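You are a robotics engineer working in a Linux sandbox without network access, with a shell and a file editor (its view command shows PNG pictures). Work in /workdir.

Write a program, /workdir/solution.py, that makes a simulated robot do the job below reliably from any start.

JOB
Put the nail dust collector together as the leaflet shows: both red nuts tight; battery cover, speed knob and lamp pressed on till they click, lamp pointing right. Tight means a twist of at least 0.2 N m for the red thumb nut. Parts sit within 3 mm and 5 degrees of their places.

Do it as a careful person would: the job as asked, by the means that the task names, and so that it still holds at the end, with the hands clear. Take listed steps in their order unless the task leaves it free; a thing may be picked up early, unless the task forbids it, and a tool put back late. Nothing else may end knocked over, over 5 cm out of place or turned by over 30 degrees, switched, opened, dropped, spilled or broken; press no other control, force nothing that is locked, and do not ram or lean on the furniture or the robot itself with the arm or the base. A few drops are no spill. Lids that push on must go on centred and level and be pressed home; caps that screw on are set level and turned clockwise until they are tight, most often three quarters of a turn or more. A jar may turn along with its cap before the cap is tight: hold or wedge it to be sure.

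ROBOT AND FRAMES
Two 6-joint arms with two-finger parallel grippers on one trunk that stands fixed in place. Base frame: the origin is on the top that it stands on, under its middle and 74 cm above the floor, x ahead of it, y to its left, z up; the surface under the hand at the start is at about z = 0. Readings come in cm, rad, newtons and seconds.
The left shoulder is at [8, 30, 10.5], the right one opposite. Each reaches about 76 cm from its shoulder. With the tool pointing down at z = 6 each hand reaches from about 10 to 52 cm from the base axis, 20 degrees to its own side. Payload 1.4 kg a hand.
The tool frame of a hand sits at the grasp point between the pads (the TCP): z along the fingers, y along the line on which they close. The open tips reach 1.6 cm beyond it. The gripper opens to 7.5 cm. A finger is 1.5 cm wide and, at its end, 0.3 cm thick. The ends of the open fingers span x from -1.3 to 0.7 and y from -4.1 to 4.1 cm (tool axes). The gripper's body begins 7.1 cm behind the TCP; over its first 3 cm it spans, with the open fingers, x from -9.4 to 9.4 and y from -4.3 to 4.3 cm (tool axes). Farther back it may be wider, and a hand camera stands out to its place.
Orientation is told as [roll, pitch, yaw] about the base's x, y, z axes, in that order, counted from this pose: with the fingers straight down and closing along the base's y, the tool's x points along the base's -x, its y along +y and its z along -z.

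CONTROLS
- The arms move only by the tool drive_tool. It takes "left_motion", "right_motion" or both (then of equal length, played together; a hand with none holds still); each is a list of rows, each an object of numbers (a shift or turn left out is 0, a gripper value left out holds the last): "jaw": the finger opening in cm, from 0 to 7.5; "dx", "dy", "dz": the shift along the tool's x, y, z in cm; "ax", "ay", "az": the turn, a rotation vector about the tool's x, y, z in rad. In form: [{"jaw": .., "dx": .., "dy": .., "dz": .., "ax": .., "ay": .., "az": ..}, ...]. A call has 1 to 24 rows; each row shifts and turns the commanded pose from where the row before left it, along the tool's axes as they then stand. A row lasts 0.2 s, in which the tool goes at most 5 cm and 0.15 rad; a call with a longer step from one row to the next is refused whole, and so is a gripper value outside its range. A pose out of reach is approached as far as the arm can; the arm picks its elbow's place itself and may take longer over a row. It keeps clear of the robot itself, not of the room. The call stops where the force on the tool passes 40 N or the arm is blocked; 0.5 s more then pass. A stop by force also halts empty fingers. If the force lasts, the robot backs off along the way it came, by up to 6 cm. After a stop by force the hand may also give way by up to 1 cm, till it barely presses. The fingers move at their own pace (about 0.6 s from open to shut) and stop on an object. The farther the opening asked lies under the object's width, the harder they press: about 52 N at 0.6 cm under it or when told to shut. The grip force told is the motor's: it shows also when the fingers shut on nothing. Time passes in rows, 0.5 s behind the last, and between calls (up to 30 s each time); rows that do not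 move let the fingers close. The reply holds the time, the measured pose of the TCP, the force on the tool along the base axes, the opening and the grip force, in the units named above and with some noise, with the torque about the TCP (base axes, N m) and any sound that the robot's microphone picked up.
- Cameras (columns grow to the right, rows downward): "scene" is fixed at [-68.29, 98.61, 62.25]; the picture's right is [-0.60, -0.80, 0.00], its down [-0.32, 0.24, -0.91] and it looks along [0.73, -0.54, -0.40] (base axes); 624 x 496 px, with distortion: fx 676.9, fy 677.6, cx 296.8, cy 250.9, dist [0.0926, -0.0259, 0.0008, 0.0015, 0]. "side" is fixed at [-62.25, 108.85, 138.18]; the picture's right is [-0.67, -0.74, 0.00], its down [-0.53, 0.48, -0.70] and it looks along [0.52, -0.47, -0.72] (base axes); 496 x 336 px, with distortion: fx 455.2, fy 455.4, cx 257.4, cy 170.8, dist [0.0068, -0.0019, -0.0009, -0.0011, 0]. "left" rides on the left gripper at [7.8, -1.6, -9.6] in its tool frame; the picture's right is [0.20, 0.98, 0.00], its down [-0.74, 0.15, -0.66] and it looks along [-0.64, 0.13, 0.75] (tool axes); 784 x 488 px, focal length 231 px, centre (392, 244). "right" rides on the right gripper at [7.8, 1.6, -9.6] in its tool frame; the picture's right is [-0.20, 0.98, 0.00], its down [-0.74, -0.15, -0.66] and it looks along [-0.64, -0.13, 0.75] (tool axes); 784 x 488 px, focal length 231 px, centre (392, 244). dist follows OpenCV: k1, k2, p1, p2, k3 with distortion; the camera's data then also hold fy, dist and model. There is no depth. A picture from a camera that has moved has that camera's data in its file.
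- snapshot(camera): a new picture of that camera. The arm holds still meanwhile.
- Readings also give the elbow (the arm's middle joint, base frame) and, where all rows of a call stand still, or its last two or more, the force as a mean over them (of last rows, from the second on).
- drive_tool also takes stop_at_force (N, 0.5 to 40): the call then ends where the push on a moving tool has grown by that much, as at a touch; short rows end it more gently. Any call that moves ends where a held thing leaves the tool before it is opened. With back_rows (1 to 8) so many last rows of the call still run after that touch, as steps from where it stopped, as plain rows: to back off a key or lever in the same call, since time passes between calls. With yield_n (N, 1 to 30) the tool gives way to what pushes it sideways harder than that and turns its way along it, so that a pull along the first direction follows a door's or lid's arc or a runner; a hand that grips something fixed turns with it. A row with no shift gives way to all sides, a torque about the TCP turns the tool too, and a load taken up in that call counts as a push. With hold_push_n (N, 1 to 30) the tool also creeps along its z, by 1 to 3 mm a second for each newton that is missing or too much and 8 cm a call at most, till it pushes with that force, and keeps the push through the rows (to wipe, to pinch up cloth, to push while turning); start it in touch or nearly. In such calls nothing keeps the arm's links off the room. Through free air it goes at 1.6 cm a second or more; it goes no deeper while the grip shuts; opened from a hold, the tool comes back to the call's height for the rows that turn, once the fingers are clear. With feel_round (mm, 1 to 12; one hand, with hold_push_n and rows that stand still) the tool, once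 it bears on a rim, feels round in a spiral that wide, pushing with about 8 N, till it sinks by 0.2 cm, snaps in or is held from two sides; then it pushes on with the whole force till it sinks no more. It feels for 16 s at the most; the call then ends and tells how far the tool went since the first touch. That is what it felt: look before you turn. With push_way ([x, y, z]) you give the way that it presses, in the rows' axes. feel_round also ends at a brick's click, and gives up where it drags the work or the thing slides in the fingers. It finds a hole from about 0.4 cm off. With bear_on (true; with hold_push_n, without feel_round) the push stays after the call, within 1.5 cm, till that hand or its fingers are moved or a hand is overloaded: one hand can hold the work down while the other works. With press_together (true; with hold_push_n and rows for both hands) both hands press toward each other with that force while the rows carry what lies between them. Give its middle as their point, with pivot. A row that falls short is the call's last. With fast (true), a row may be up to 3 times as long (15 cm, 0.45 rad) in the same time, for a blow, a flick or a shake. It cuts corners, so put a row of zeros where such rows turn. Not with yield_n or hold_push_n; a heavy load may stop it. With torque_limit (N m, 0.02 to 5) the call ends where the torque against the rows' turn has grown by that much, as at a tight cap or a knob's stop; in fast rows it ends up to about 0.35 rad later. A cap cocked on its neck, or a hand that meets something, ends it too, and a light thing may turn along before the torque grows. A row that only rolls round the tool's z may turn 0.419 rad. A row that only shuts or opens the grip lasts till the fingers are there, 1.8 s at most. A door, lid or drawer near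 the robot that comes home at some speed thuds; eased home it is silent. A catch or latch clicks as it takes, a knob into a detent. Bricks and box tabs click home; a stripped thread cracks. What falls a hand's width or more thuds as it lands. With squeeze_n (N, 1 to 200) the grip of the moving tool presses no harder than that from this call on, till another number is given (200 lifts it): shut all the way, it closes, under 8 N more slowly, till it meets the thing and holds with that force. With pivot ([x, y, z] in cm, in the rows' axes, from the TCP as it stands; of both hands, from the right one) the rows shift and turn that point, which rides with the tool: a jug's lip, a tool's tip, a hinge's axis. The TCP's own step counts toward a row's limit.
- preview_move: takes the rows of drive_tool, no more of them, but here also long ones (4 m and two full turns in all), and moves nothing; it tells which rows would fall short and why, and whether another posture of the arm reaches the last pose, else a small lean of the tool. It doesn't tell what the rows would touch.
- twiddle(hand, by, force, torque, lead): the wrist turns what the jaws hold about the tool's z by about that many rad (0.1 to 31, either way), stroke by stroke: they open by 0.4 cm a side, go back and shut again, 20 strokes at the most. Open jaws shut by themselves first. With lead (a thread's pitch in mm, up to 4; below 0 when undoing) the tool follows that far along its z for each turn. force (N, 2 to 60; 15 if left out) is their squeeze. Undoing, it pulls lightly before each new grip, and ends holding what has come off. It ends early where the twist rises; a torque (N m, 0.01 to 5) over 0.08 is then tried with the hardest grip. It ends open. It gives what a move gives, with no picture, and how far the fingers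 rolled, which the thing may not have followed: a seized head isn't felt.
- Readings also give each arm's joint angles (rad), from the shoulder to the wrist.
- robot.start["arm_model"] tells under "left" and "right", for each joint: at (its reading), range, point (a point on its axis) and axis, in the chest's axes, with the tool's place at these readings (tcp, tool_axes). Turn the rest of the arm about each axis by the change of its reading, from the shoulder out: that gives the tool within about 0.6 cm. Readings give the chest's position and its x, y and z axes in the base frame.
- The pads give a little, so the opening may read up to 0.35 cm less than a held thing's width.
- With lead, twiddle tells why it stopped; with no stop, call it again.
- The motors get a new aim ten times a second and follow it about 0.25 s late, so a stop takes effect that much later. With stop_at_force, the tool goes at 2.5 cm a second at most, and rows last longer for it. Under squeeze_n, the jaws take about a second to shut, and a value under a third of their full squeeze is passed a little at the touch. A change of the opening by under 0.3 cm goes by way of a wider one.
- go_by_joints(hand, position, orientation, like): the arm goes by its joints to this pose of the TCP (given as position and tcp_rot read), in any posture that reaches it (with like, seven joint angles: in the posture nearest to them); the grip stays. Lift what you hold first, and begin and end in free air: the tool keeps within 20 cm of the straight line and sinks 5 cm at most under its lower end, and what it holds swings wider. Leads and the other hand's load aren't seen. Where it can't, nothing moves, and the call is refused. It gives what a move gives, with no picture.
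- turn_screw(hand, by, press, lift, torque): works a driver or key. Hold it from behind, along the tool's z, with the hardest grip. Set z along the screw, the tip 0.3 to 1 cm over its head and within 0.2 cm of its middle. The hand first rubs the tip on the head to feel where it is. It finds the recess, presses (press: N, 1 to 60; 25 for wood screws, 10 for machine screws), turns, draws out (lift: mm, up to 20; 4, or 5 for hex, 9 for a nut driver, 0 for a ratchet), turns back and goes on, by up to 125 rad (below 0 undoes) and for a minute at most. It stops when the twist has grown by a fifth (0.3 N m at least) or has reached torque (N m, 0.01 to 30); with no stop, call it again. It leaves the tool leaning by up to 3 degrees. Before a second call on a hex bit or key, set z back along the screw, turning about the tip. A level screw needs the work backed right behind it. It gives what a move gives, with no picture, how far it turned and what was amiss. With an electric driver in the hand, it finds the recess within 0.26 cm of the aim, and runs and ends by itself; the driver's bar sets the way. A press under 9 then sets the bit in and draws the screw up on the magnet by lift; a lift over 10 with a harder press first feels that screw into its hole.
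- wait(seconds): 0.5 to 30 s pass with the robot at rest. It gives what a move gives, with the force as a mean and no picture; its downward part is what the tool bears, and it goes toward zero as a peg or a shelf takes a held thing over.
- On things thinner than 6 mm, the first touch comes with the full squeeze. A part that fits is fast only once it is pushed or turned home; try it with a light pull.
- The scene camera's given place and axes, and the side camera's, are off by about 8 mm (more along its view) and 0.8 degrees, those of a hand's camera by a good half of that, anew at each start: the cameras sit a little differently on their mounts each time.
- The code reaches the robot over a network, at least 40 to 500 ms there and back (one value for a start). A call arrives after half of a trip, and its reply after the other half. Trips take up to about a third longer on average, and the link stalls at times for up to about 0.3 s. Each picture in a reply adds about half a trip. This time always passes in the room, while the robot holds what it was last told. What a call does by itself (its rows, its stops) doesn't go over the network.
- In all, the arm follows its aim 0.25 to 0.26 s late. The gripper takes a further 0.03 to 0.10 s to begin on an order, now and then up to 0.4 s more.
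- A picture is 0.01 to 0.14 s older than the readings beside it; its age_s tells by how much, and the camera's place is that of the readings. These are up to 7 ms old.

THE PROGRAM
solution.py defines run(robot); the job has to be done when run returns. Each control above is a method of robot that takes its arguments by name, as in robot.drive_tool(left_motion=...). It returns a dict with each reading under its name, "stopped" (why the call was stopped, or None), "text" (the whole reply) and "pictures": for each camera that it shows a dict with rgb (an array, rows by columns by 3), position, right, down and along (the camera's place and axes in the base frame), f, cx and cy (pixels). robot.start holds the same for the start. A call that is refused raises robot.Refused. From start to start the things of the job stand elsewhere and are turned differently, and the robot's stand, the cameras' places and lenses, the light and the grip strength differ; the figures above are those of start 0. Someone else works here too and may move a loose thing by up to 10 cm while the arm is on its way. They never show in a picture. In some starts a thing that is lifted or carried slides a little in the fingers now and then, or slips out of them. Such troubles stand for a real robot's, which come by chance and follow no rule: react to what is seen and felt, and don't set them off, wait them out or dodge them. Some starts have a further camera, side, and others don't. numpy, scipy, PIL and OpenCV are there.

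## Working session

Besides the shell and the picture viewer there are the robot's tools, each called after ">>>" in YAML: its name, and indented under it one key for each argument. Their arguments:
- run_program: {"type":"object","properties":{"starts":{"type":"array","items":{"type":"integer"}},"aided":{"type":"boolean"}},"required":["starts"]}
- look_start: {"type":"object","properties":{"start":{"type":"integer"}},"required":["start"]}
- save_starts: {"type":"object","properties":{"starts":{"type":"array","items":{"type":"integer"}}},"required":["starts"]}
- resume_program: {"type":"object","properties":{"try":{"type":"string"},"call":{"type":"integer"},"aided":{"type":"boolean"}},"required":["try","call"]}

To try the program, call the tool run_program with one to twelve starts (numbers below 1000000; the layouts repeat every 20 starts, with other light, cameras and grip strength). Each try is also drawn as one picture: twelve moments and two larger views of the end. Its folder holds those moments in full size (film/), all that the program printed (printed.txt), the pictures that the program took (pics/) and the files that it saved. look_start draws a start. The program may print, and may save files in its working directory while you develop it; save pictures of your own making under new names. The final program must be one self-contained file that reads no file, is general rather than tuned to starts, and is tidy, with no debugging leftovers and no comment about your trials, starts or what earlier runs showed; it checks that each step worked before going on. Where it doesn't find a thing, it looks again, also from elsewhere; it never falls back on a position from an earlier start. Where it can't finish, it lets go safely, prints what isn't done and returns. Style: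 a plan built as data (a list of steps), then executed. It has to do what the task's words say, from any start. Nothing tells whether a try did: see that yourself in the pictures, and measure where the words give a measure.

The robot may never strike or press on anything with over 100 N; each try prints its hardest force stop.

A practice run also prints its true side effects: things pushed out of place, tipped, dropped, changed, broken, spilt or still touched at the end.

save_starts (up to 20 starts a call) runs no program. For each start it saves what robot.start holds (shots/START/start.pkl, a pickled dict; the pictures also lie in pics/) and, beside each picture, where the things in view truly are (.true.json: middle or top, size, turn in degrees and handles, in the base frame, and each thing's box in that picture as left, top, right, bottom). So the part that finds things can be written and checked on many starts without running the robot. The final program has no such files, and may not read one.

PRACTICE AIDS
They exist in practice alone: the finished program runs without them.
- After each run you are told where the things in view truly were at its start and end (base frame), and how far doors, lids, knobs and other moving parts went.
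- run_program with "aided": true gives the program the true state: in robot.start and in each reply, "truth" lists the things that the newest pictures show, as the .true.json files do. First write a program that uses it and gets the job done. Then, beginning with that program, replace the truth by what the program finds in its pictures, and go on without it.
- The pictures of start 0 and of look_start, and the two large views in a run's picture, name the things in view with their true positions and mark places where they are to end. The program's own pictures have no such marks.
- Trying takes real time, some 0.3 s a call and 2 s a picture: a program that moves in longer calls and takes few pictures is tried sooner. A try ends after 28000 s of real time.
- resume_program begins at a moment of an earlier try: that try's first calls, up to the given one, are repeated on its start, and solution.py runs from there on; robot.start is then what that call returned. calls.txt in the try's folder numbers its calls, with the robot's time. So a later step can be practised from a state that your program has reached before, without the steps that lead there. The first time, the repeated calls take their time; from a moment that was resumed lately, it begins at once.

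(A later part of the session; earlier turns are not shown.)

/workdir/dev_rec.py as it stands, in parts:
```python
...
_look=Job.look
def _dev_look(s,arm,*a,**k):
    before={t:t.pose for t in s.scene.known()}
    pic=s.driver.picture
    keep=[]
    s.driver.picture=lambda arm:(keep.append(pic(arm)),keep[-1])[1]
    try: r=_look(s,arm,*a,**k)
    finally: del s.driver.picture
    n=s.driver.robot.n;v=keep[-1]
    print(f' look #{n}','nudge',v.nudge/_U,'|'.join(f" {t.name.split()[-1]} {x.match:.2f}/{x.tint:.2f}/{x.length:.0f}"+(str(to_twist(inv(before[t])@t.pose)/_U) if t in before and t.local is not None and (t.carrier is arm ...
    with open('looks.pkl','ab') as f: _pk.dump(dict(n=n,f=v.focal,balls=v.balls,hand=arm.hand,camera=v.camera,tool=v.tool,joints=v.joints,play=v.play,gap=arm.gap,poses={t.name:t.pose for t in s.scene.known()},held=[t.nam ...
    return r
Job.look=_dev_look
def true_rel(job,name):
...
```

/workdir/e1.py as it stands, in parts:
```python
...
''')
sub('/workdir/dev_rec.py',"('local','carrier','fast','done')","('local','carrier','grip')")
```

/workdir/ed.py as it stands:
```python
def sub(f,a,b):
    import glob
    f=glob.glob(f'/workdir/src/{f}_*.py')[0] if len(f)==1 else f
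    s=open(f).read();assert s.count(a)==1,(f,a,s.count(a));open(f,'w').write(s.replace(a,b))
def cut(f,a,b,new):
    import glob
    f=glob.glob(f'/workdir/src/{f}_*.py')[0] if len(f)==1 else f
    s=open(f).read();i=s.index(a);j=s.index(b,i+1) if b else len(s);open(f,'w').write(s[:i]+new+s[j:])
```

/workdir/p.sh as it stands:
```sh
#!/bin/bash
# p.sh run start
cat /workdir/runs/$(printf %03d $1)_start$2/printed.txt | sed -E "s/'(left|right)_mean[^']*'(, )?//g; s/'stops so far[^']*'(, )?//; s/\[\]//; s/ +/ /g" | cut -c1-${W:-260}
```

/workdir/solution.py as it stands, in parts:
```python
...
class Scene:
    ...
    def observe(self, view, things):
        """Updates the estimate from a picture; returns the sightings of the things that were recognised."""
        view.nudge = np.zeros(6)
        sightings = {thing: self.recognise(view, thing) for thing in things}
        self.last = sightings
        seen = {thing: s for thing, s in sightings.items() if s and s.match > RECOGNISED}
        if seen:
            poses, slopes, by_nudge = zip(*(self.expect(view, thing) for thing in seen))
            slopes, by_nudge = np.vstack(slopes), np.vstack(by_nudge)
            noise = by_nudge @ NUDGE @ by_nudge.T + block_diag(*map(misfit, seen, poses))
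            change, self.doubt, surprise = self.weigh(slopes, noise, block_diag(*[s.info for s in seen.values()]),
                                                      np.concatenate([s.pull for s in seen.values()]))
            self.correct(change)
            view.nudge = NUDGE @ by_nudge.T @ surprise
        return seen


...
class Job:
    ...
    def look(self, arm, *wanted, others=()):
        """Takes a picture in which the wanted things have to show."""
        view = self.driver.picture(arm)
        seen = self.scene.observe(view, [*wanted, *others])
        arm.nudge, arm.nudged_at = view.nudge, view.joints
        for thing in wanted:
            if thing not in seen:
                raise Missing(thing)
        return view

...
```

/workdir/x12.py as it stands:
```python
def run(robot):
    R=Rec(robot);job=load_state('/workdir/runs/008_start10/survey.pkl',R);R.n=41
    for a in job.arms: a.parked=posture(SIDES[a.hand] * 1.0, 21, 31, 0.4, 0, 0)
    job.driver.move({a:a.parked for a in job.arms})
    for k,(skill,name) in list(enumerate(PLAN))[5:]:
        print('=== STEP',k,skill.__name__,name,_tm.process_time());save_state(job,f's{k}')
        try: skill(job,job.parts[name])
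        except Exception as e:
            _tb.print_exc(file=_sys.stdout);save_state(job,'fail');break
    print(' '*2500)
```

```bash
cd /workdir && cat lk.py; python - <<'EOF'
from ed import *
sub('/workdir/dev_rec.py','''    try: r=_look(s,arm,*a,**k)
    finally: del s.driver.picture
''','''    err=None
    try: r=_look(s,arm,*a,**k)
    except Trouble as e: err=e
    finally: del s.driver.picture
''')
sub('/workdir/dev_rec.py','''truth=s.driver.robot.truth),f)
    return r''','''truth=s.driver.robot.truth),f)
    if err: raise err
    return r''')
EOF
ls runs/025_start10/pics | tail -3
```

```text
# usage: lk.py run start n[,n...] [zoom] [crop x0 y0 x1 y1]
from dev import *
def looks(run,start):
    f=open(f'/workdir/runs/{int(run):03d}_start{start}/looks.pkl','rb');L=[]
    while True:
        try:L.append(pickle.load(f))
        except EOFError: return L
def stream(run,start):
    f=open(f'/workdir/runs/{int(run):03d}_start{start}/log.pkl','rb');L=[]
    while True:
        try:L.append(pickle.load(f))
        except EOFError: return L
SH={p.name:p.shape for p in make_parts()};SH['housing']=housing_shape();SH['leaflet']=leaflet_shape()
def render(l,k=1,overlay=True,gamma=.75):
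    im=cv2.imdecode(l['jpg'],1);im=(255*(im/255.)**gamma).astype(np.uint8)
    im=cv2.resize(im,None,fx=k,fy=k,interpolation=cv2.INTER_CUBIC);f=l.get('f',230.6)
    if overlay:
      for n,P in l['poses'].items():
        sh=SH[n];T=inv(l['camera'])@P;p=apply(T,sh.points[sh.facing(inv(T)[:3,3])]);p=p[p[:,2]>1]
        for m,Q in l['poses'].items():
            if m!=n and len(p):
                into=inv(Q)@l['camera'];p=p[~SH[m].hides(into[:3,3],apply(into,p))]
        for u in p[:,:2]/p[:,2:]*f+[391.5,243.5]:
            if abs(u).max()<2000: cv2.circle(im,(int((u[0]+.5)*k),int((u[1]+.5)*k)),int(k>2),(0,255,0) if n not in l['held'] else (0,255,255),-1)
    return im[::-1,::-1].copy()
if __name__=='__main__':
    L={l['n']:l for l in looks(sys.argv[1],sys.argv[2])};ns=[int(x) for x in sys.argv[3].split(',')]
    k=float(sys.argv[4]) if len(sys.argv)>4 else 1;ims=[render(L[abs(n)],k,n>0) for n in ns]
    if len(sys.argv)>5:
        x0,y0,x1,y1=[int(float(x)*k) for x in sys.argv[5:9]];ims=[i[y0:y1,x0:x1] for i in ims]
    mont(ims,max(1,min(len(ims),1600//ims[0].shape[1])),'/workdir/v/a.png',labels=ns)
068_right.png
071_right.json
071_right.png
```

View /workdir/runs/025_start10/film.png

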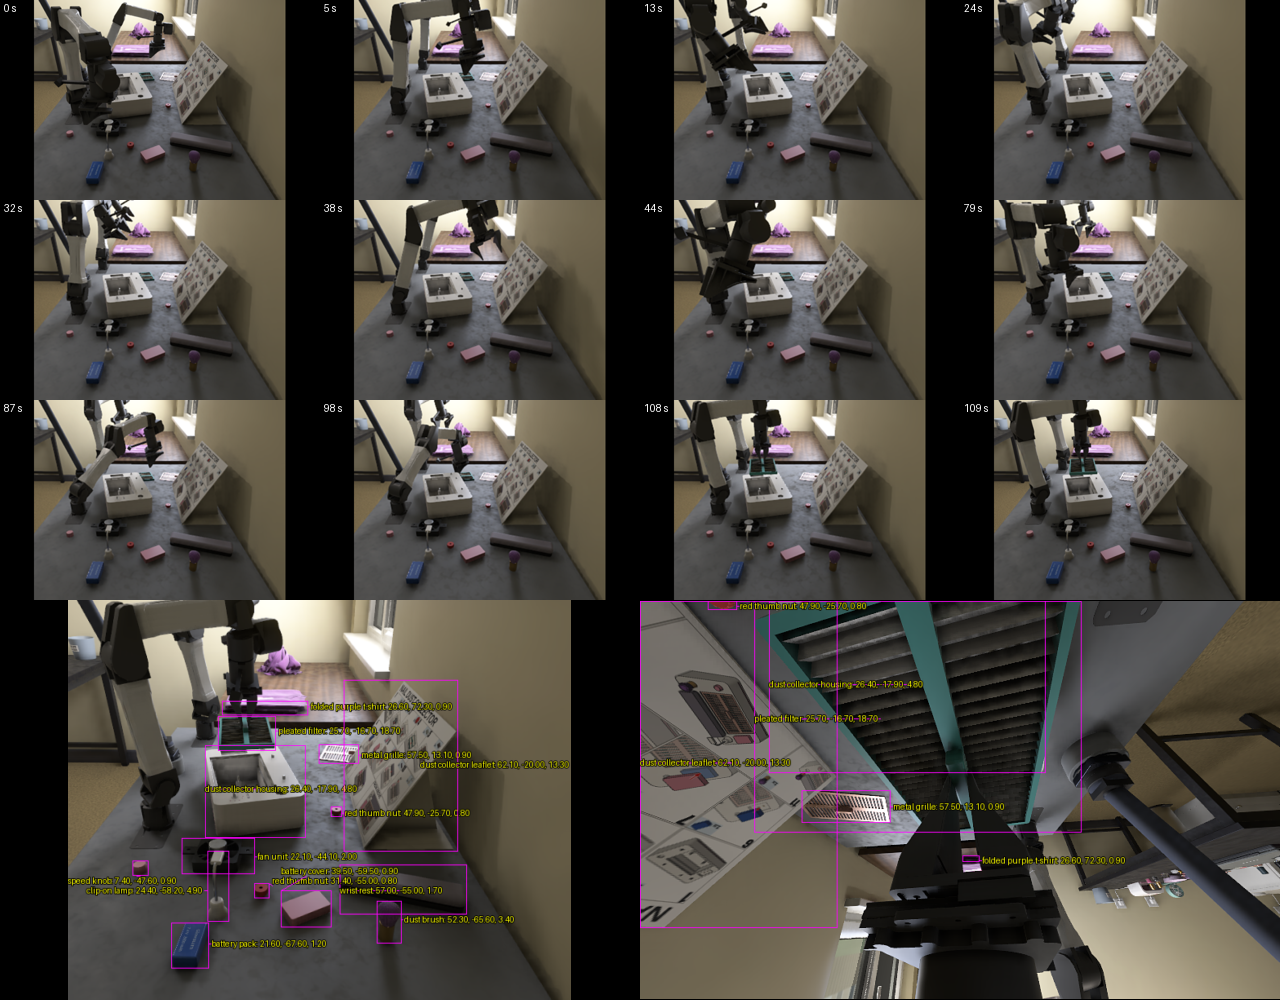

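```bash
cd /workdir && python - <<'EOF'
from ed import *
sub('f','''returns the sightings of the things that were recognised."""''','''returns those of the things that should show but do not."""''')
sub('f','''        return seen
''','''        return [thing for thing, s in sightings.items() if s and thing not in seen and s.length > 15 * thing.shape.radius]
''')
sub('k','seen = self.scene.observe(view, [*wanted, *others])','missing = self.scene.observe(view, [*wanted, *others])')
sub('k','if thing not in seen:','if thing in missing:')
EOF
cat src/*.py dev_rec.py x12.py > solution.py
```

```text
(no output)
```

>>> resume_program:
  try: "008_start10"
  call: 41
  aided: true

```text
start 10: the program ran to its end; ended at 473 s after 310 calls; force stops 0; side effects: dc rest is still touched; picture: runs/026_start10/film.png
truly, at the start (base frame, cm): dust collector housing middle [26.4, -17.9, 4.8], turned -76.0 degrees; fan unit middle [22.1, -44.1, 2.0], turned 178.0 degrees; pleated filter middle [31.1, 12.6, 1.3], turned -168.0 degrees; metal grille middle [57.5, 13.1, 0.9], turned 165.0 degrees; battery pack middle [21.6, -67.6, 1.2], turned 177.0 degrees; dust brush middle [52.3, -65.6, 3.4], turned -10.0 degrees; wrist rest middle [57.0, -55.0, 1.7], turned -17.0 degrees; red thumb nut middle [31.4, -55.0, 0.8], turned 51.0 degrees; red thumb nut middle [47.9, -25.7, 0.8], turned -137.0 degrees; battery cover middle [39.5, -59.5, 0.9], turned -62.0 degrees; speed knob middle [7.4, -47.6, 0.9], turned -156.0 degrees; clip-on lamp middle [24.4, -58.2, 4.9], turned 88.0 degrees
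truly, at the end (base frame, cm): dust collector housing middle [26.4, -17.9, 4.8], turned -76.0 degrees; fan unit middle [22.1, -44.1, 2.0], turned 178.0 degrees; pleated filter middle [24.1, -18.5, 6.5], turned -76.0 degrees; metal grille middle [23.9, -18.5, 8.8], turned 104.0 degrees; battery pack middle [20.7, -5.1, 8.7], turned -77.0 degrees; dust brush middle [52.3, -65.6, 3.4], turned -10.0 degrees; wrist rest middle [34.4, -16.7, 11.1], turned 105.0 degrees; red thumb nut middle [31.4, -55.0, 0.8], turned 51.0 degrees; red thumb nut middle [47.9, -25.7, 0.8], turned -137.0 degrees; battery cover middle [20.7, -5.1, 9.4], turned -77.0 degrees; speed knob middle [24.3, -32.6, 9.5], turned -65.0 degrees; clip-on lamp middle [24.4, -58.2, 4.9], turned 88.0 degrees; dust collector leaflet middle [62.1, -20.0, 13.3], turned -90.0 degrees; folded purple t-shirt middle [26.6, 72.3, 0.9], turned -91.0 degrees
```

```bash
cd /workdir; W=200 ./p.sh 26 10 | grep -v '^ #' | sed -E 's/nudge \[[^]]*\]//' | head -120
```

```text
=== STEP 5 place filter 0.728348924
STATE s5 call 42
 > filter PICK right 14.0 0.0 1.0 T[-28.46 14.41] z-5.35 yaw-92 tilt0
 look #46  housing 0.89/0.57/734| filter 0.88/0.83/1420| grille 0.84/0.70/357| rest 0.90/0.51/115| nut 0.73/0.74/117
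 look #48  filter 0.90/0.75/1982| housing 0.88/0.62/528| grille 0.74/0.55/124
 look #50  housing 0.88/0.43/449| filter 0.88/0.68/2192| grille 0.86/0.49/76
 look #58  filter 0.87/0.69/1999[ 0.02 -0.01 -0.04 -0.01 -0.07 0.02]
 look #60  housing 0.90/0.91/599| filter 0.88/0.78/1996[ 0.07 0.02 0.05 -0.04 -0.09 0.10]
 look #62  housing 0.96/0.82/526| filter 0.87/0.76/1994[ 0.08 -0.05 0.06 0.11 0.03 0.02]
 > filter ins [ 0.06 -0.10 3.76 -0.08] [ 0.00 0.00] [ 0.00 0.00 0.00] False T[ 0.07 -0.12] z3.55 yaw0 tilt1
 > filter ins [ 0.07 -0.12 3.18 -0.14] [ 0.00 0.00] [-0.03 0.06 0.05] False T[ 0.07 -0.12] z3.05 yaw0 tilt1
 > filter ins [ 0.01 -0.16 2.59 -0.14] [ 0.00 0.00] [-0.07 0.12 0.13] False T[ 0.05 -0.22] z2.45 yaw0 tilt1
 > filter ins [-0.02 -0.02 1.93 0.11] [ 0.00 0.00] [-0.08 0.21 0.20] False T[ 0.00 0.00] z1.85 yaw0 tilt0
 > filter ins [-0.08 0.07 1.28 0.01] [ 0.00 0.00] [-0.08 0.21 0.20] False T[ 0.00 0.00] z1.25 yaw0 tilt0
 > filter ins [-0.07 0.03 0.61 0.10] [ 0.00 0.00] [-0.08 0.21 0.20] False T[ 0.00 0.00] z0.55 yaw0 tilt0
 > filter ins [ 0.03 0.07 0.04 -0.02] [ 0.00 0.00] [-0.08 0.21 0.20] False T[ 0.03 0.10] z-0.05 yaw0 tilt0
 > filter ins [ 0.03 0.04 -0.20 -0.15] [ 0.00 0.00] [-0.08 0.21 0.20] False T[ 0.03 0.10] z-0.15 yaw0 tilt0
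 look #72  housing 0.91/0.70/1919| filter 0.81/0.29/1824[ 0.04 -0.04 0.13 -0.23 -0.09 0.10]
 > filter ins [-0.03 0.09 -0.12 0.02] [ 0.00 0.00] [-0.08 0.21 0.20] True T[ 0.03 0.10] z-0.15 yaw0 tilt0
 look #76  housing 0.86/0.70/1814| filter 0.82/0.37/1817
 > filter PLACED [-0.01 0.10 -0.10 0.05 0.03 0.04] T[ 0.03 0.10] z-0.15 yaw0 tilt0
=== STEP 6 place grille 3.643160348
STATE s6 call 76
 > grille PICK left 28.000000000000007 0.0 0.82 T[-22.56 40.15] z-8.28 yaw-119 tilt0
 look #80  grille 0.85/0.46/636
 look #82  grille 0.87/0.49/883
 look #84  grille 0.90/0.54/1031
 look #93  grille 0.90/0.54/1130[ 0.01 0.12 -0.02 0.03 -0.09 -0.01]
 look #95  housing 0.83/0.82/767| grille 0.77/0.74/1130[ 0.01 0.06 0.09 -0.17 0.05 -0.01]
 look #97  housing 0.98/0.94/763| grille 0.85/0.71/1134[ 0.03 0.01 -0.01 0.17 -0.11 -0.08]
 > grille ins [-0.07 0.09 0.18 0.04] [ 0.00 0.00] [ 0.00 0.00 0.00] False T[-0.19 0.05] z0.12 yaw-180 tilt0
 look #100  housing 0.98/0.93/748| grille 0.95/0.70/1019[ 0.01 -0.03 0.08 0.13 -0.11 -0.04]
 > grille ins [-0.07 0.09 0.26 -0.01] [ 0.00 0.00] [ 0.04 -0.05 -0.02] True T[-0.19 0.05] z0.12 yaw-180 tilt0
 look #102  housing 0.98/0.95/756| grille 0.95/0.72/1016[ 0.01 -0.00 -0.01 0.13 -0.14 0.04]
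 > grille ins [-0.04 -0.08 0.28 -0.06] [ 0.00 0.00] [ 0.08 -0.10 -0.02] True T[-0.12 -0.07] z0.22 yaw-180 tilt0
 > grille ins [ 0.09 -0.04 -0.17 -0.13] [ 0.04 0.00] [ 0.10 -0.06 0.01] False T[-0.02 -0.10] z-0.38 yaw-180 tilt0
 look #105  housing 0.87/0.92/1462| grille 0.71/0.65/141[-0.02 -0.02 0.04 -0.29 0.39 0.20]
 > grille ins [ 0.12 -0.04 -0.21 0.05] [ 0.04 0.00] [ 0.08 -0.03 0.08] True T[-0.02 -0.10] z-0.38 yaw-180 tilt0
 look #109  housing 0.97/0.94/1216| grille 0.80/0.65/553[ 0.16 -0.03 -0.03 -1.51 -1.09 0.15]
 > grille PLACED [-0.03 -0.01 -0.24 1.98 0.38 0.22] T[-0.02 -0.10] z-0.38 yaw-180 tilt0
=== STEP 7 place battery 6.549553855
STATE s7 call 109
 > battery PICK right 0.0 0.0 3.6 T[ 60.71 -14.21] z-7.62 yaw-107 tilt0
 look #114  cover 0.93/0.98/233| battery 0.91/0.70/203| brush 0.90/0.50/42| lamp 0.81/0.40/370
 look #116  battery 0.87/0.44/274[-0.04 0.04 -0.00 -0.00 -0.00 0.13]| cover 0.87/0.99/173| lamp 0.75/0.51/392
 look #118  cover 0.70/0.50/121| battery 0.87/0.43/295| lamp 0.74/0.59/367
 look #125  battery 0.89/0.25/223[ 0.04 -0.03 0.00 -0.48 -0.26 0.10]
 look #128  housing 0.94/0.66/1769| battery 0.89/0.23/223[ 0.10 0.06 0.04 -0.18 -0.36 -0.10]
 look #130  housing 0.89/0.49/1963| battery 0.95/0.21/224[ 0.01 -0.01 0.01 -0.22 -0.15 0.08]
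 > battery ins [ 0.05 0.02 1.35 -0.28] [ 0.00 0.00] [ 0.00 0.00 0.00] False T[-0.15 0.04] z1.28 yaw0 tilt1
 > battery ins [ 0.09 0.00 0.54 -0.22] [ 0.00 0.00] [-0.03 -0.01 0.16] False T[-0.15 0.04] z0.48 yaw0 tilt1
 > battery ins [ 0.06 0.03 -0.09 -0.15] [ 0.00 0.00] [-0.07 -0.01 0.27] False T[-0.15 0.04] z-0.12 yaw0 tilt1
 look #135  housing 0.97/0.47/1751| battery 0.95/0.21/174[ 0.01 0.05 0.07 0.21 0.08 -0.08]
 > battery ins [ 0.07 0.02 -0.06 -0.19] [ 0.00 0.00] [-0.07 -0.01 0.27] True T[-0.15 0.04] z-0.12 yaw0 tilt2
 look #139  housing 0.97/0.53/1984| battery 0.92/0.40/230[ 0.02 -0.05 -0.04 -0.33 -0.02 -0.33]
 > battery PLACED [ 0.08 -0.03 -0.11 0.14 0.29 -0.50] T[-0.15 0.04] z-0.12 yaw0 tilt0
=== STEP 8 place battery cover 8.771725228
STATE s8 call 139
 > battery cover PICK right 0.0 0.0 4.42 T[ 57.18 5.12] z-8.60 yaw14 tilt0
 look #142  housing 0.93/0.50/210| fan 0.79/0.50/96| cover 0.98/0.87/412| brush 0.57/0.66/212| rest 0.87/0.74/201| nut 0.86/0.92/105| nut 0.80/0.24/120
 look #144  cover 0.96/0.73/367| housing 0.91/0.50/220| fan 0.79/0.85/636| rest 0.92/0.64/96| nut 0.82/0.76/258| nut 0.84/0.13/116
 look #146  housing 0.99/0.50/120| fan 0.74/0.50/90| cover 0.94/0.58/405| rest 0.96/0.11/66| nut 0.92/0.66/322| nut 0.86/0.30/131
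 look #155  cover 0.94/0.41/338[ 0.05 -0.16 -0.04 0.37 -0.35 0.06]
 look #158  housing 0.92/0.53/1398| cover 0.80/0.54/332[ 0.01 -0.09 0.03 -0.21 -0.35 0.54]
 look #160  housing 0.93/0.55/1841| cover 0.86/0.56/329[-0.02 0.01 0.01 0.07 -0.02 0.07]
 > battery cover ins [ 0.12 -0.21 1.87 0.16] [ 0.00 0.00] [ 0.00 0.00 0.00] False T[-0.12 -0.27] z1.80 yaw-1 tilt1
 > battery cover ins [-0.01 -0.10 1.49 -0.19] [ 0.00 0.00] [-0.06 0.12 -0.09] False T[-0.20 -0.15] z1.50 yaw-1 tilt1
 > battery cover ins [-0.01 -0.08 1.11 -0.28] [ 0.00 0.00] [-0.06 0.17 0.02] False T[-0.20 -0.15] z1.10 yaw-1 tilt1
 > battery cover ins [-0.00 -0.06 0.93 -0.01] [ 0.00 0.00] [-0.05 0.22 0.17] False T[-0.17 -0.06] z1.00 yaw-1 tilt1
 look #166  housing 0.96/0.48/1795| cover 0.89/0.52/331[ 0.03 -0.02 0.03 0.21 0.16 -0.13]
 > battery cover ins [-0.01 -0.04 0.91 -0.06] [ 0.00 0.00] [-0.05 0.25 0.18] True T[-0.17 -0.06] z0.70 yaw-1 tilt1
 > battery cover ins [ 0.03 0.11 0.41 -0.01] [ 0.04 0.04] [-0.05 0.27 0.21] False T[-0.15 0.04] z0.40 yaw-1 tilt1
 > battery cover ins [ 0.05 0.08 -0.01 -0.05] [ 0.04 0.04] [-0.04 0.23 0.22] False T[-0.15 0.04] z0.00 yaw-1 tilt1
 > battery cover ins [-0.04 0.10 -0.15 -0.00] [ 0.04 0.04] [-0.04 0.23 0.22] False T[-0.15 0.04] z-0.10 yaw-1 tilt0
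 look #171  housing 0.97/0.46/1763| cover 0.88/0.49/286[-0.04 0.01 0.01 0.10 0.08 -0.20]
 > battery cover ins [ 0.01 0.10 -0.15 -0.12] [ 0.04 0.04] [-0.04 0.23 0.22] True T[-0.15 0.04] z-0.10 yaw-1 tilt0
 look #175  housing 0.92/0.49/1916| cover 0.95/0.76/334[-0.06 -0.03 -0.01 -1.06 -0.04 -0.18]
 > battery cover PLACED [ 0.06 0.13 -0.16 0.77 0.16 -0.27] T[-0.15 0.04] z-0.10 yaw-1 tilt0
=== STEP 9 press battery cover 11.607294662
STATE s9 call 175
 look #177  housing 0.96/0.52/1892| fan 0.81/0.50/81| brush 0.76/0.58/199| rest 0.90/0.31/196| nut 0.60/0.75/52
 look #179  cover 0.93/0.78/336| housing 0.90/0.49/2080| fan 0.91/0.50/62| brush 0.80/0.52/200| rest 0.84/0.33/197| nut 0.54/0.34/34
 look #181  housing 0.95/0.51/1905| brush 0.77/0.60/169| rest 0.78/0.29/170
 > battery cover push 8 T[-0.15 0.04] z-0.10 yaw-1 tilt0
 > battery cover push 13 T[-0.15 0.04] z-0.10 yaw-1 tilt0
 > battery cover push 18 T[-0.15 0.04] z-0.10 yaw-1 tilt0
 > battery cover push 23 T[-0.15 0.04] z-0.10 yaw-1 tilt0
 > battery cover push 28 T[-0.15 0.04] z-0.10 yaw-1 tilt0
 > battery cover push 33 T[-0.15 0.04] z-0.10 yaw-1 tilt0
 > battery cover push 38 T[-0.15 0.04] z-0.10 yaw-1 tilt0
 look #195  housing 0.96/0.51/1857| cover 0.94/0.77/341
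 > battery cover PRESSED [ 0.08 0.16 -0.22 0.79 0.38 -0.22] T[-0.15 0.04] z-0.10 yaw-1 tilt0
=== STEP 10 place speed knob 12.845118957
STATE s10 call 195
 > speed knob PICK right 0.0 0.0 2.6 T[ 10.57 -20.18] z-8.60 yaw-80 tilt0
 look #198  fan 0.65/0.87/853| knob 0.86/0.95/144| nut 0.80/0.76/195| lamp 0.67/0.85/372
 look #200  knob 0.88/0.96/183| fan 0.76/0.78/1103| lamp 0.54/0.81/384
 look #202  fan 0.69/0.80/1054| knob 0.86/0.95/194| lamp 0.53/0.83/397
 look #209  knob 0.76/0.88/132[ 0.07 -0.01 0.06 0.36 -0.33 0.14]
 look #211  housing 0.96/0.92/995| knob 0.84/0.68/131[-0.02 -0.05 -0.02 -0.14 -0.17 -0.15]
 look #213  housing 0.94/0.92/1149| knob 0.84/0.66/131[ 0.03 -0.09 -0.01 -0.16 -0.17 0.01]
 > speed knob ins [-0.14 -0.14 2.11 -0.04] [ 0.00 0.00] [ 0.00 0.00 0.00] False T[-0.14 -0.30] z2.10 yaw9 tilt1
 > speed knob ins [-0.03 -0.05 1.78 0.03] [ 0.00 0.00] [ 0.08 0.08 0.02] False T[-0.02 -0.23] z1.80 yaw9 tilt1
 > speed knob ins [ 0.01 -0.05 1.51 0.15] [ 0.00 0.00] [ 0.09 0.11 0.00] False T[-0.02 -0.23] z1.50 yaw9 tilt1
 > speed knob ins [ 0.03 0.03 1.15 0.13] [ 0.00 0.00] [ 0.09 0.13 -0.08] False T[ 0.01 -0.13] z1.20 yaw9 tilt1
 > speed knob ins [ 0.03 -0.00 0.92 0.20] [ 0.00 0.00] [ 0.07 0.12 -0.15] False T[ 0.01 -0.13] z0.90 yaw9 tilt1
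 > speed knob ins [ 0.06 -0.02 0.67 0.08] [ 0.00 0.00] [ 0.06 0.12 -0.26] False T[ 0.11 -0.15] z0.70 yaw9 tilt1
 > speed knob ins [ 0.04 0.01 0.37 0.08] [ 0.00 0.00] [ 0.02 0.13 -0.31] False T[ 0.11 -0.15] z0.40 yaw9 tilt1
 > speed knob ins [ 0.08 -0.02 0.00 0.11] [ 0.00 0.00] [ 0.00 0.13 -0.35] False T[ 0.11 -0.15] z0.00 yaw9 tilt1
 look #223  housing 0.98/0.92/1093| knob 0.78/0.69/105[ 0.00 -0.03 0.03 0.00 0.04 -0.08]
 > speed knob ins [ 0.09 0.03 0.01 0.02] [ 0.00 0.00] [ 0.00 0.13 -0.35] True T[ 0.11 -0.15] z0.00 yaw9 tilt1
 look #227  housing 0.91/0.90/1176| knob 0.87/0.92/149
 > speed knob PLACED [ 0.13 0.02 0.02 -0.04 -0.20 0.02] T[ 0.11 -0.15] z0.00 yaw9 tilt0
=== STEP 11 press speed knob 16.258679155
STATE s11 call 227
 look #229  housing 0.91/0.91/1170| fan 0.75/0.59/873| rest 0.93/0.50/15| nut 0.79/0.65/90| lamp 0.59/0.49/269
 look #231  knob 0.76/0.94/148| housing 0.91/0.92/1168| fan 0.76/0.62/874| rest 0.94/0.50/12| nut 0.86/0.63/91| lamp 0.61/0.57/271
 look #233  housing 0.90/0.92/1232| fan 0.75/0.62/903| nut 0.89/0.63/95| lamp 0.59/0.49/293
 > speed knob push 8 T[ 0.11 -0.15] z0.00 yaw10 tilt0
 > speed knob push 13 T[ 0.11 -0.15] z0.00 yaw10 tilt0
```

```bash
cd /workdir && W=240 ./p.sh 26 10 | grep -n -i -E "click|sound|heard|thud"; W=200 ./p.sh 26 10 | grep -E '^ #(16[3-9]|17[0-3]|18[5-9]|19[0-3]|21[7-9]|22[0-5]) '; W=200 ./p.sh 26 10 | grep -v '^ #' | sed -E 's/nudge \[[^]]*\]//' | sed -n '125,175p'
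```

```text
168: #169 t255.7 r [19.50 -3.06 11.05] F [1.1, 0.6, 4.3] [0.18, 0.05, -0.01] g 4.37 51.0 ['heard: snap']
188: #184 t268.8 r [19.83 -3.20 10.90] F [-1.4, -1.4, 0.2] [0.04, -0.01, 0.0] g 4.37 50.7 {'squeeze_n': 200} ['heard: pop']
189: #185 t270.4 r [19.67 -3.18 10.85] F [-1.4, -0.9, 6.4] [0.04, -0.08, 0.14] g 4.37 51.2 ['heard: snap']
243: #221 t315.5 r [ 24.33 -32.91 10.87] F [2.2, -1.0, 3.6] [0.22, 0.09, -0.05] g 2.44 51.5 ['heard: snap']
 #163 t248.6 r [19.31 -3.10 12.32] F [2.7, 4.2, 1.8] [-0.06, 0.01, -0.06] g 4.37 51.0 
 #164 t249.5 r [19.38 -3.13 12.15] F [0.5, 1.8, 3.1] [-0.06, 0.06, 0.02] g 4.37 51.0 
 #165 t250.3 r [19.42 -3.14 12.10] F [0.6, 1.6, 2.2] [-0.05, 0.01, -0.03] g 4.37 50.9 
 #167 t252.7 r [19.57 -3.17 11.58] F [0.2, 0.2, -0.2] [0.01, 0.03, -0.02] g 4.37 51.6 
 #168 t254.2 r [19.52 -3.17 11.17] F [0.9, 1.6, 2.9] [-0.02, 0.04, 0.01] g 4.37 50.9 
 #169 t255.7 r [19.50 -3.06 11.05] F [1.1, 0.6, 4.3] [0.18, 0.05, -0.01] g 4.37 51.0 ['heard: snap']
 #170 t256.5 r [19.51 -3.07 11.04] F [1.5, 3.0, 5.8] [0.07, 0.06, -0.03] g 4.37 50.8 
 #172 t257.7 r [19.41 -3.12 11.09] F [1.6, -0.2, 0.3] [0.21, 0.12, 0.01] g 4.37 51.0 
 #173 t258.9 r [19.38 -3.25 10.99] F [-1.4, -3.0, -1.3] [0.02, -0.07, -0.02] g 5.38 0.0 
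 #185 t270.4 r [19.67 -3.18 10.85] F [-1.4, -0.9, 6.4] [0.04, -0.08, 0.14] g 4.37 51.2 ['heard: snap']
 #186 t271.8 r [19.63 -3.11 10.80] F [0.9, 0.7, 12.3] [0.0, 0.06, 0.06] g 4.37 50.8 
 #187 t273.3 r [19.62 -3.16 10.73] F [0.0, -0.6, 17.1] [-0.02, 0.07, 0.06] g 4.37 51.0 
 #188 t274.7 r [19.57 -3.24 10.64] F [-0.1, 1.6, 22.1] [-0.31, 0.26, 0.07] g 4.37 50.2 
 #189 t276.2 r [19.45 -3.30 10.41] F [2.0, 1.8, 25.6] [-0.19, 0.24, 0.07] g 4.37 51.1 
 #190 t277.6 r [19.35 -3.28 10.17] F [1.5, 1.1, 30.5] [-0.22, 0.24, 0.08] g 4.37 51.2 
 #191 t279.2 r [19.31 -3.25 10.09] F [1.4, -0.6, 35.5] [-0.32, 0.26, 0.2] g 4.37 50.7 
 #192 t280.8 r [19.61 -3.03 10.91] F [1.3, -2.1, 4.3] [0.0, 0.03, 0.04] g 4.37 51.2 
 #193 t281.8 r [19.32 -3.04 10.75] F [0.1, -0.7, 0.6] [0.01, -0.02, -0.06] g 5.38 0.1 
 #217 t311.6 r [ 24.32 -32.93 12.01] F [2.3, 1.4, 0.4] [-0.01, 0.02, -0.03] g 2.44 51.4 
 #218 t312.4 r [ 24.31 -32.92 11.79] F [-0.3, -0.4, 2.0] [-0.01, 0.03, 0.01] g 2.44 51.2 
 #219 t313.2 r [ 24.30 -32.90 11.53] F [0.5, -0.9, 1.8] [-0.03, 0.08, 0.01] g 2.44 50.9 
 #220 t314.1 r [ 24.33 -32.86 11.23] F [0.5, -0.8, 0.9] [0.04, 0.04, 0.02] g 2.44 51.0 
 #221 t315.5 r [ 24.33 -32.91 10.87] F [2.2, -1.0, 3.6] [0.22, 0.09, -0.05] g 2.44 51.5 ['heard: snap']
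 #222 t316.3 r [ 24.33 -32.94 10.85] F [2.2, -0.8, 7.5] [0.18, 0.11, -0.01] g 2.44 50.8 
 #224 t317.6 r [ 24.27 -33.01 10.89] F [0.2, -0.4, -0.6] [0.15, 0.01, -0.05] g 2.44 51.0 
 #225 t318.6 r [ 24.32 -32.95 10.90] F [1.1, -0.7, 0.2] [0.0, -0.02, 0.0] g 3.53 0.1 
 > speed knob push 38 T[ 0.11 -0.15] z0.00 yaw11 tilt0
 look #248  housing 0.89/0.91/1186| knob 0.80/0.81/146
 > speed knob PRESSED [ 0.14 0.03 0.01 -0.21 0.08 0.02] T[ 0.11 -0.15] z0.00 yaw11 tilt0
=== STEP 12 place wrist rest 17.528561187
STATE s12 call 248
 > wrist rest PICK right 28.000000000000007 0.0 4.74 T[ 43.40 13.60] z-8.60 yaw59 tilt0
 look #251  brush 0.56/0.89/254| rest 0.79/0.75/418
 look #253  rest 0.89/0.67/560| brush 0.66/0.91/393
 look #255  brush 0.63/0.75/456| rest 0.82/0.72/690
 look #261  rest 0.88/0.63/638[ 0.02 0.00 -0.04 0.10 0.33 0.04]
 look #263  housing 0.99/0.59/445| rest 0.80/0.52/641[ 0.02 -0.12 0.03 -0.33 -0.05 0.05]
 look #265  housing 0.98/0.72/655| rest 0.87/0.45/639[-0.04 -0.10 0.07 0.06 -0.04 -0.14]
 > wrist rest ins [ 0.08 0.08 1.98 -0.10] [ 0.00 0.00] [ 0.00 0.00 0.00] False T[ 0.07 0.18] z1.70 yaw-180 tilt1
 > wrist rest ins [ 0.05 -0.02 1.53 -0.07] [ 0.00 0.00] [-0.05 -0.04 0.06] False T[ 0.07 0.18] z1.30 yaw-180 tilt1
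 > wrist rest ins [ 0.03 0.06 1.16 -0.04] [ 0.00 0.00] [-0.07 -0.03 0.10] False T[ 0.07 0.18] z0.90 yaw-180 tilt1
 > wrist rest ins [-0.05 0.13 0.92 0.07] [ 0.00 0.00] [-0.09 -0.07 0.12] False T[-0.00 0.30] z0.70 yaw-180 tilt1
 look #271  housing 0.98/0.68/593| rest 0.84/0.51/639[-0.03 0.05 0.03 -0.06 0.03 -0.07]
 > wrist rest ins [-0.31 0.18 0.84 0.01] [ 0.00 0.00] [-0.06 -0.14 0.08] True T[-0.20 0.35] z0.80 yaw-180 tilt1
 look #273  housing 0.99/0.69/609| rest 0.89/0.50/640[-0.00 -0.04 0.00 -0.01 -0.17 -0.17]
 > wrist rest ins [-0.23 -0.17 0.83 -0.12] [ 0.00 0.00] [ 0.11 -0.24 0.07] True T[-0.30 -0.04] z0.80 yaw-180 tilt1
 look #275  housing 0.98/0.73/611| rest 0.86/0.45/646[-0.01 0.01 0.00 0.05 0.19 0.15]
 > wrist rest ins [-0.01 -0.01 0.84 0.50] [ 0.00 0.00] [ 0.23 -0.14 0.14] True T[ 0.07 0.18] z0.70 yaw-179 tilt1
 look #277  housing 0.98/0.71/624| rest 0.85/0.44/655[-0.01 -0.00 0.00 0.14 -0.02 0.02]
 > wrist rest ins [ 0.09 -0.04 0.79 0.04] [ 0.08 0.00] [ 0.24 -0.14 -0.14] True T[ 0.07 0.18] z0.60 yaw-180 tilt1
 look #279  housing 0.88/0.78/677| rest 0.82/0.45/640[-0.02 0.00 -0.01 -0.02 0.06 -0.00]
 > wrist rest ins [-0.06 0.07 0.83 0.00] [ 0.00 0.08] [ 0.23 -0.12 -0.16] True T[-0.00 0.30] z0.80 yaw-180 tilt1
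 look #281  housing 0.87/0.80/740| rest 0.85/0.50/638[-0.01 -0.00 -0.01 -0.04 0.05 -0.01]
 > wrist rest ins [-0.03 0.04 0.83 0.03] [ 0.04 0.08] [ 0.26 -0.12 -0.16] True T[ 0.02 0.40] z0.80 yaw-180 tilt1
 look #283  housing 0.90/0.80/693| rest 0.86/0.47/632[-0.01 0.00 -0.00 -0.03 0.11 0.03]
 > wrist rest ins [-0.02 -0.01 0.83 -0.10] [-0.04 -0.08] [ 0.30 -0.10 -0.18] True T[ 0.09 0.28] z0.80 yaw-180 tilt1
 look #285  housing 0.82/0.72/774| rest 0.78/0.46/633[-0.00 -0.01 -0.01 0.07 -0.11 0.01]
 > wrist rest ins [ 0.12 0.08 0.88 0.01] [ 0.08 0.08] [ 0.29 -0.13 -0.12] True T[ 0.24 0.45] z0.70 yaw-180 tilt1
 look #287  housing 0.82/0.75/754| rest 0.83/0.44/650[-0.01 0.01 -0.00 0.06 0.12 -0.01]
 > wrist rest ins [ 0.01 0.05 0.86 -0.01] [ 0.00 -0.12] [ 0.27 -0.13 -0.13] True T[ 0.14 0.47] z0.70 yaw-180 tilt1
 look #289  housing 0.83/0.70/792| rest 0.88/0.45/637[-0.01 0.00 -0.01 0.03 0.03 0.00]
 > wrist rest ins [-0.03 -0.20 0.79 -0.08] [ 0.00 -0.12] [ 0.26 -0.22 -0.12] True T[ 0.19 0.25] z0.70 yaw-180 tilt1
 look #291  housing 0.80/0.76/797| rest 0.82/0.42/641[-0.01 0.00 -0.00 0.01 0.01 -0.05]
 > wrist rest ins [-0.11 -0.11 0.81 -0.06] [-0.08 -0.08] [ 0.28 -0.18 -0.08] True T[ 0.12 0.37] z0.80 yaw-180 tilt1
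 look #293  housing 0.84/0.66/786[ 0.03 0.04 0.00 -0.00 -0.00 0.00]| rest 0.81/0.44/636[ 0.01 -0.02 -0.01 -0.01 0.03 0.04]
 > wrist rest ins [-0.07 -0.16 0.81 0.16] [ 0.04 -0.12] [ 0.29 -0.16 -0.04] True T[ 0.21 0.35] z0.80 yaw-179 tilt1
 look #295  housing 0.85/0.69/781| rest 0.83/0.45/636[ 0.00 0.00 -0.01 -0.03 0.02 -0.00]
 > wrist rest ins [ 0.01 -0.14 0.80 0.31] [ 0.04 -0.12] [ 0.35 -0.14 -0.13] True T[ 0.24 0.45] z0.80 yaw-179 tilt1
 look #297  housing 0.85/0.78/780| rest 0.82/0.44/623[-0.00 0.00 -0.01 0.05 -0.01 -0.03]
 > wrist rest ins [ 0.01 -0.07 0.80 -0.15] [-0.12 0.00] [ 0.35 -0.13 -0.30] True T[ 0.36 0.52] z0.80 yaw-180 tilt1
 look #299  housing 0.87/0.65/785[ 0.04 0.04 0.00 -0.00 -0.00 0.09]| rest 0.88/0.47/633[-0.02 0.00 0.00 -0.08 0.04 -0.04]
 > wrist rest ins [-0.19 0.14 0.76 -0.24] [-0.12 0.00] [ 0.28 -0.09 -0.22] True T[ 0.21 0.76] z0.80 yaw-180 tilt1
 look #301  housing 0.87/0.70/788| rest 0.81/0.46/629[ 0.02 -0.01 -0.03 0.04 -0.04 0.05]
 > wrist rest ins [-0.07 -0.05 0.80 0.18] [-0.12 0.00] [ 0.32 -0.17 -0.09] True T[ 0.29 0.64] z0.70 yaw-179 tilt1
 look #303  housing 0.75/0.72/929| rest 0.80/0.45/654[ 0.00 0.05 0.01 0.04 -0.05 0.02]
 > wrist rest ins [-0.03 0.21 0.79 0.30] [ 0.00 0.16] [ 0.29 -0.15 -0.18] True T[ 0.33 0.84] z0.80 yaw-179 tilt1
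 look #305  housing 0.86/0.72/798| rest 0.84/0.43/636[-0.01 -0.03 -0.03 -0.04 0.12 -0.04]
```

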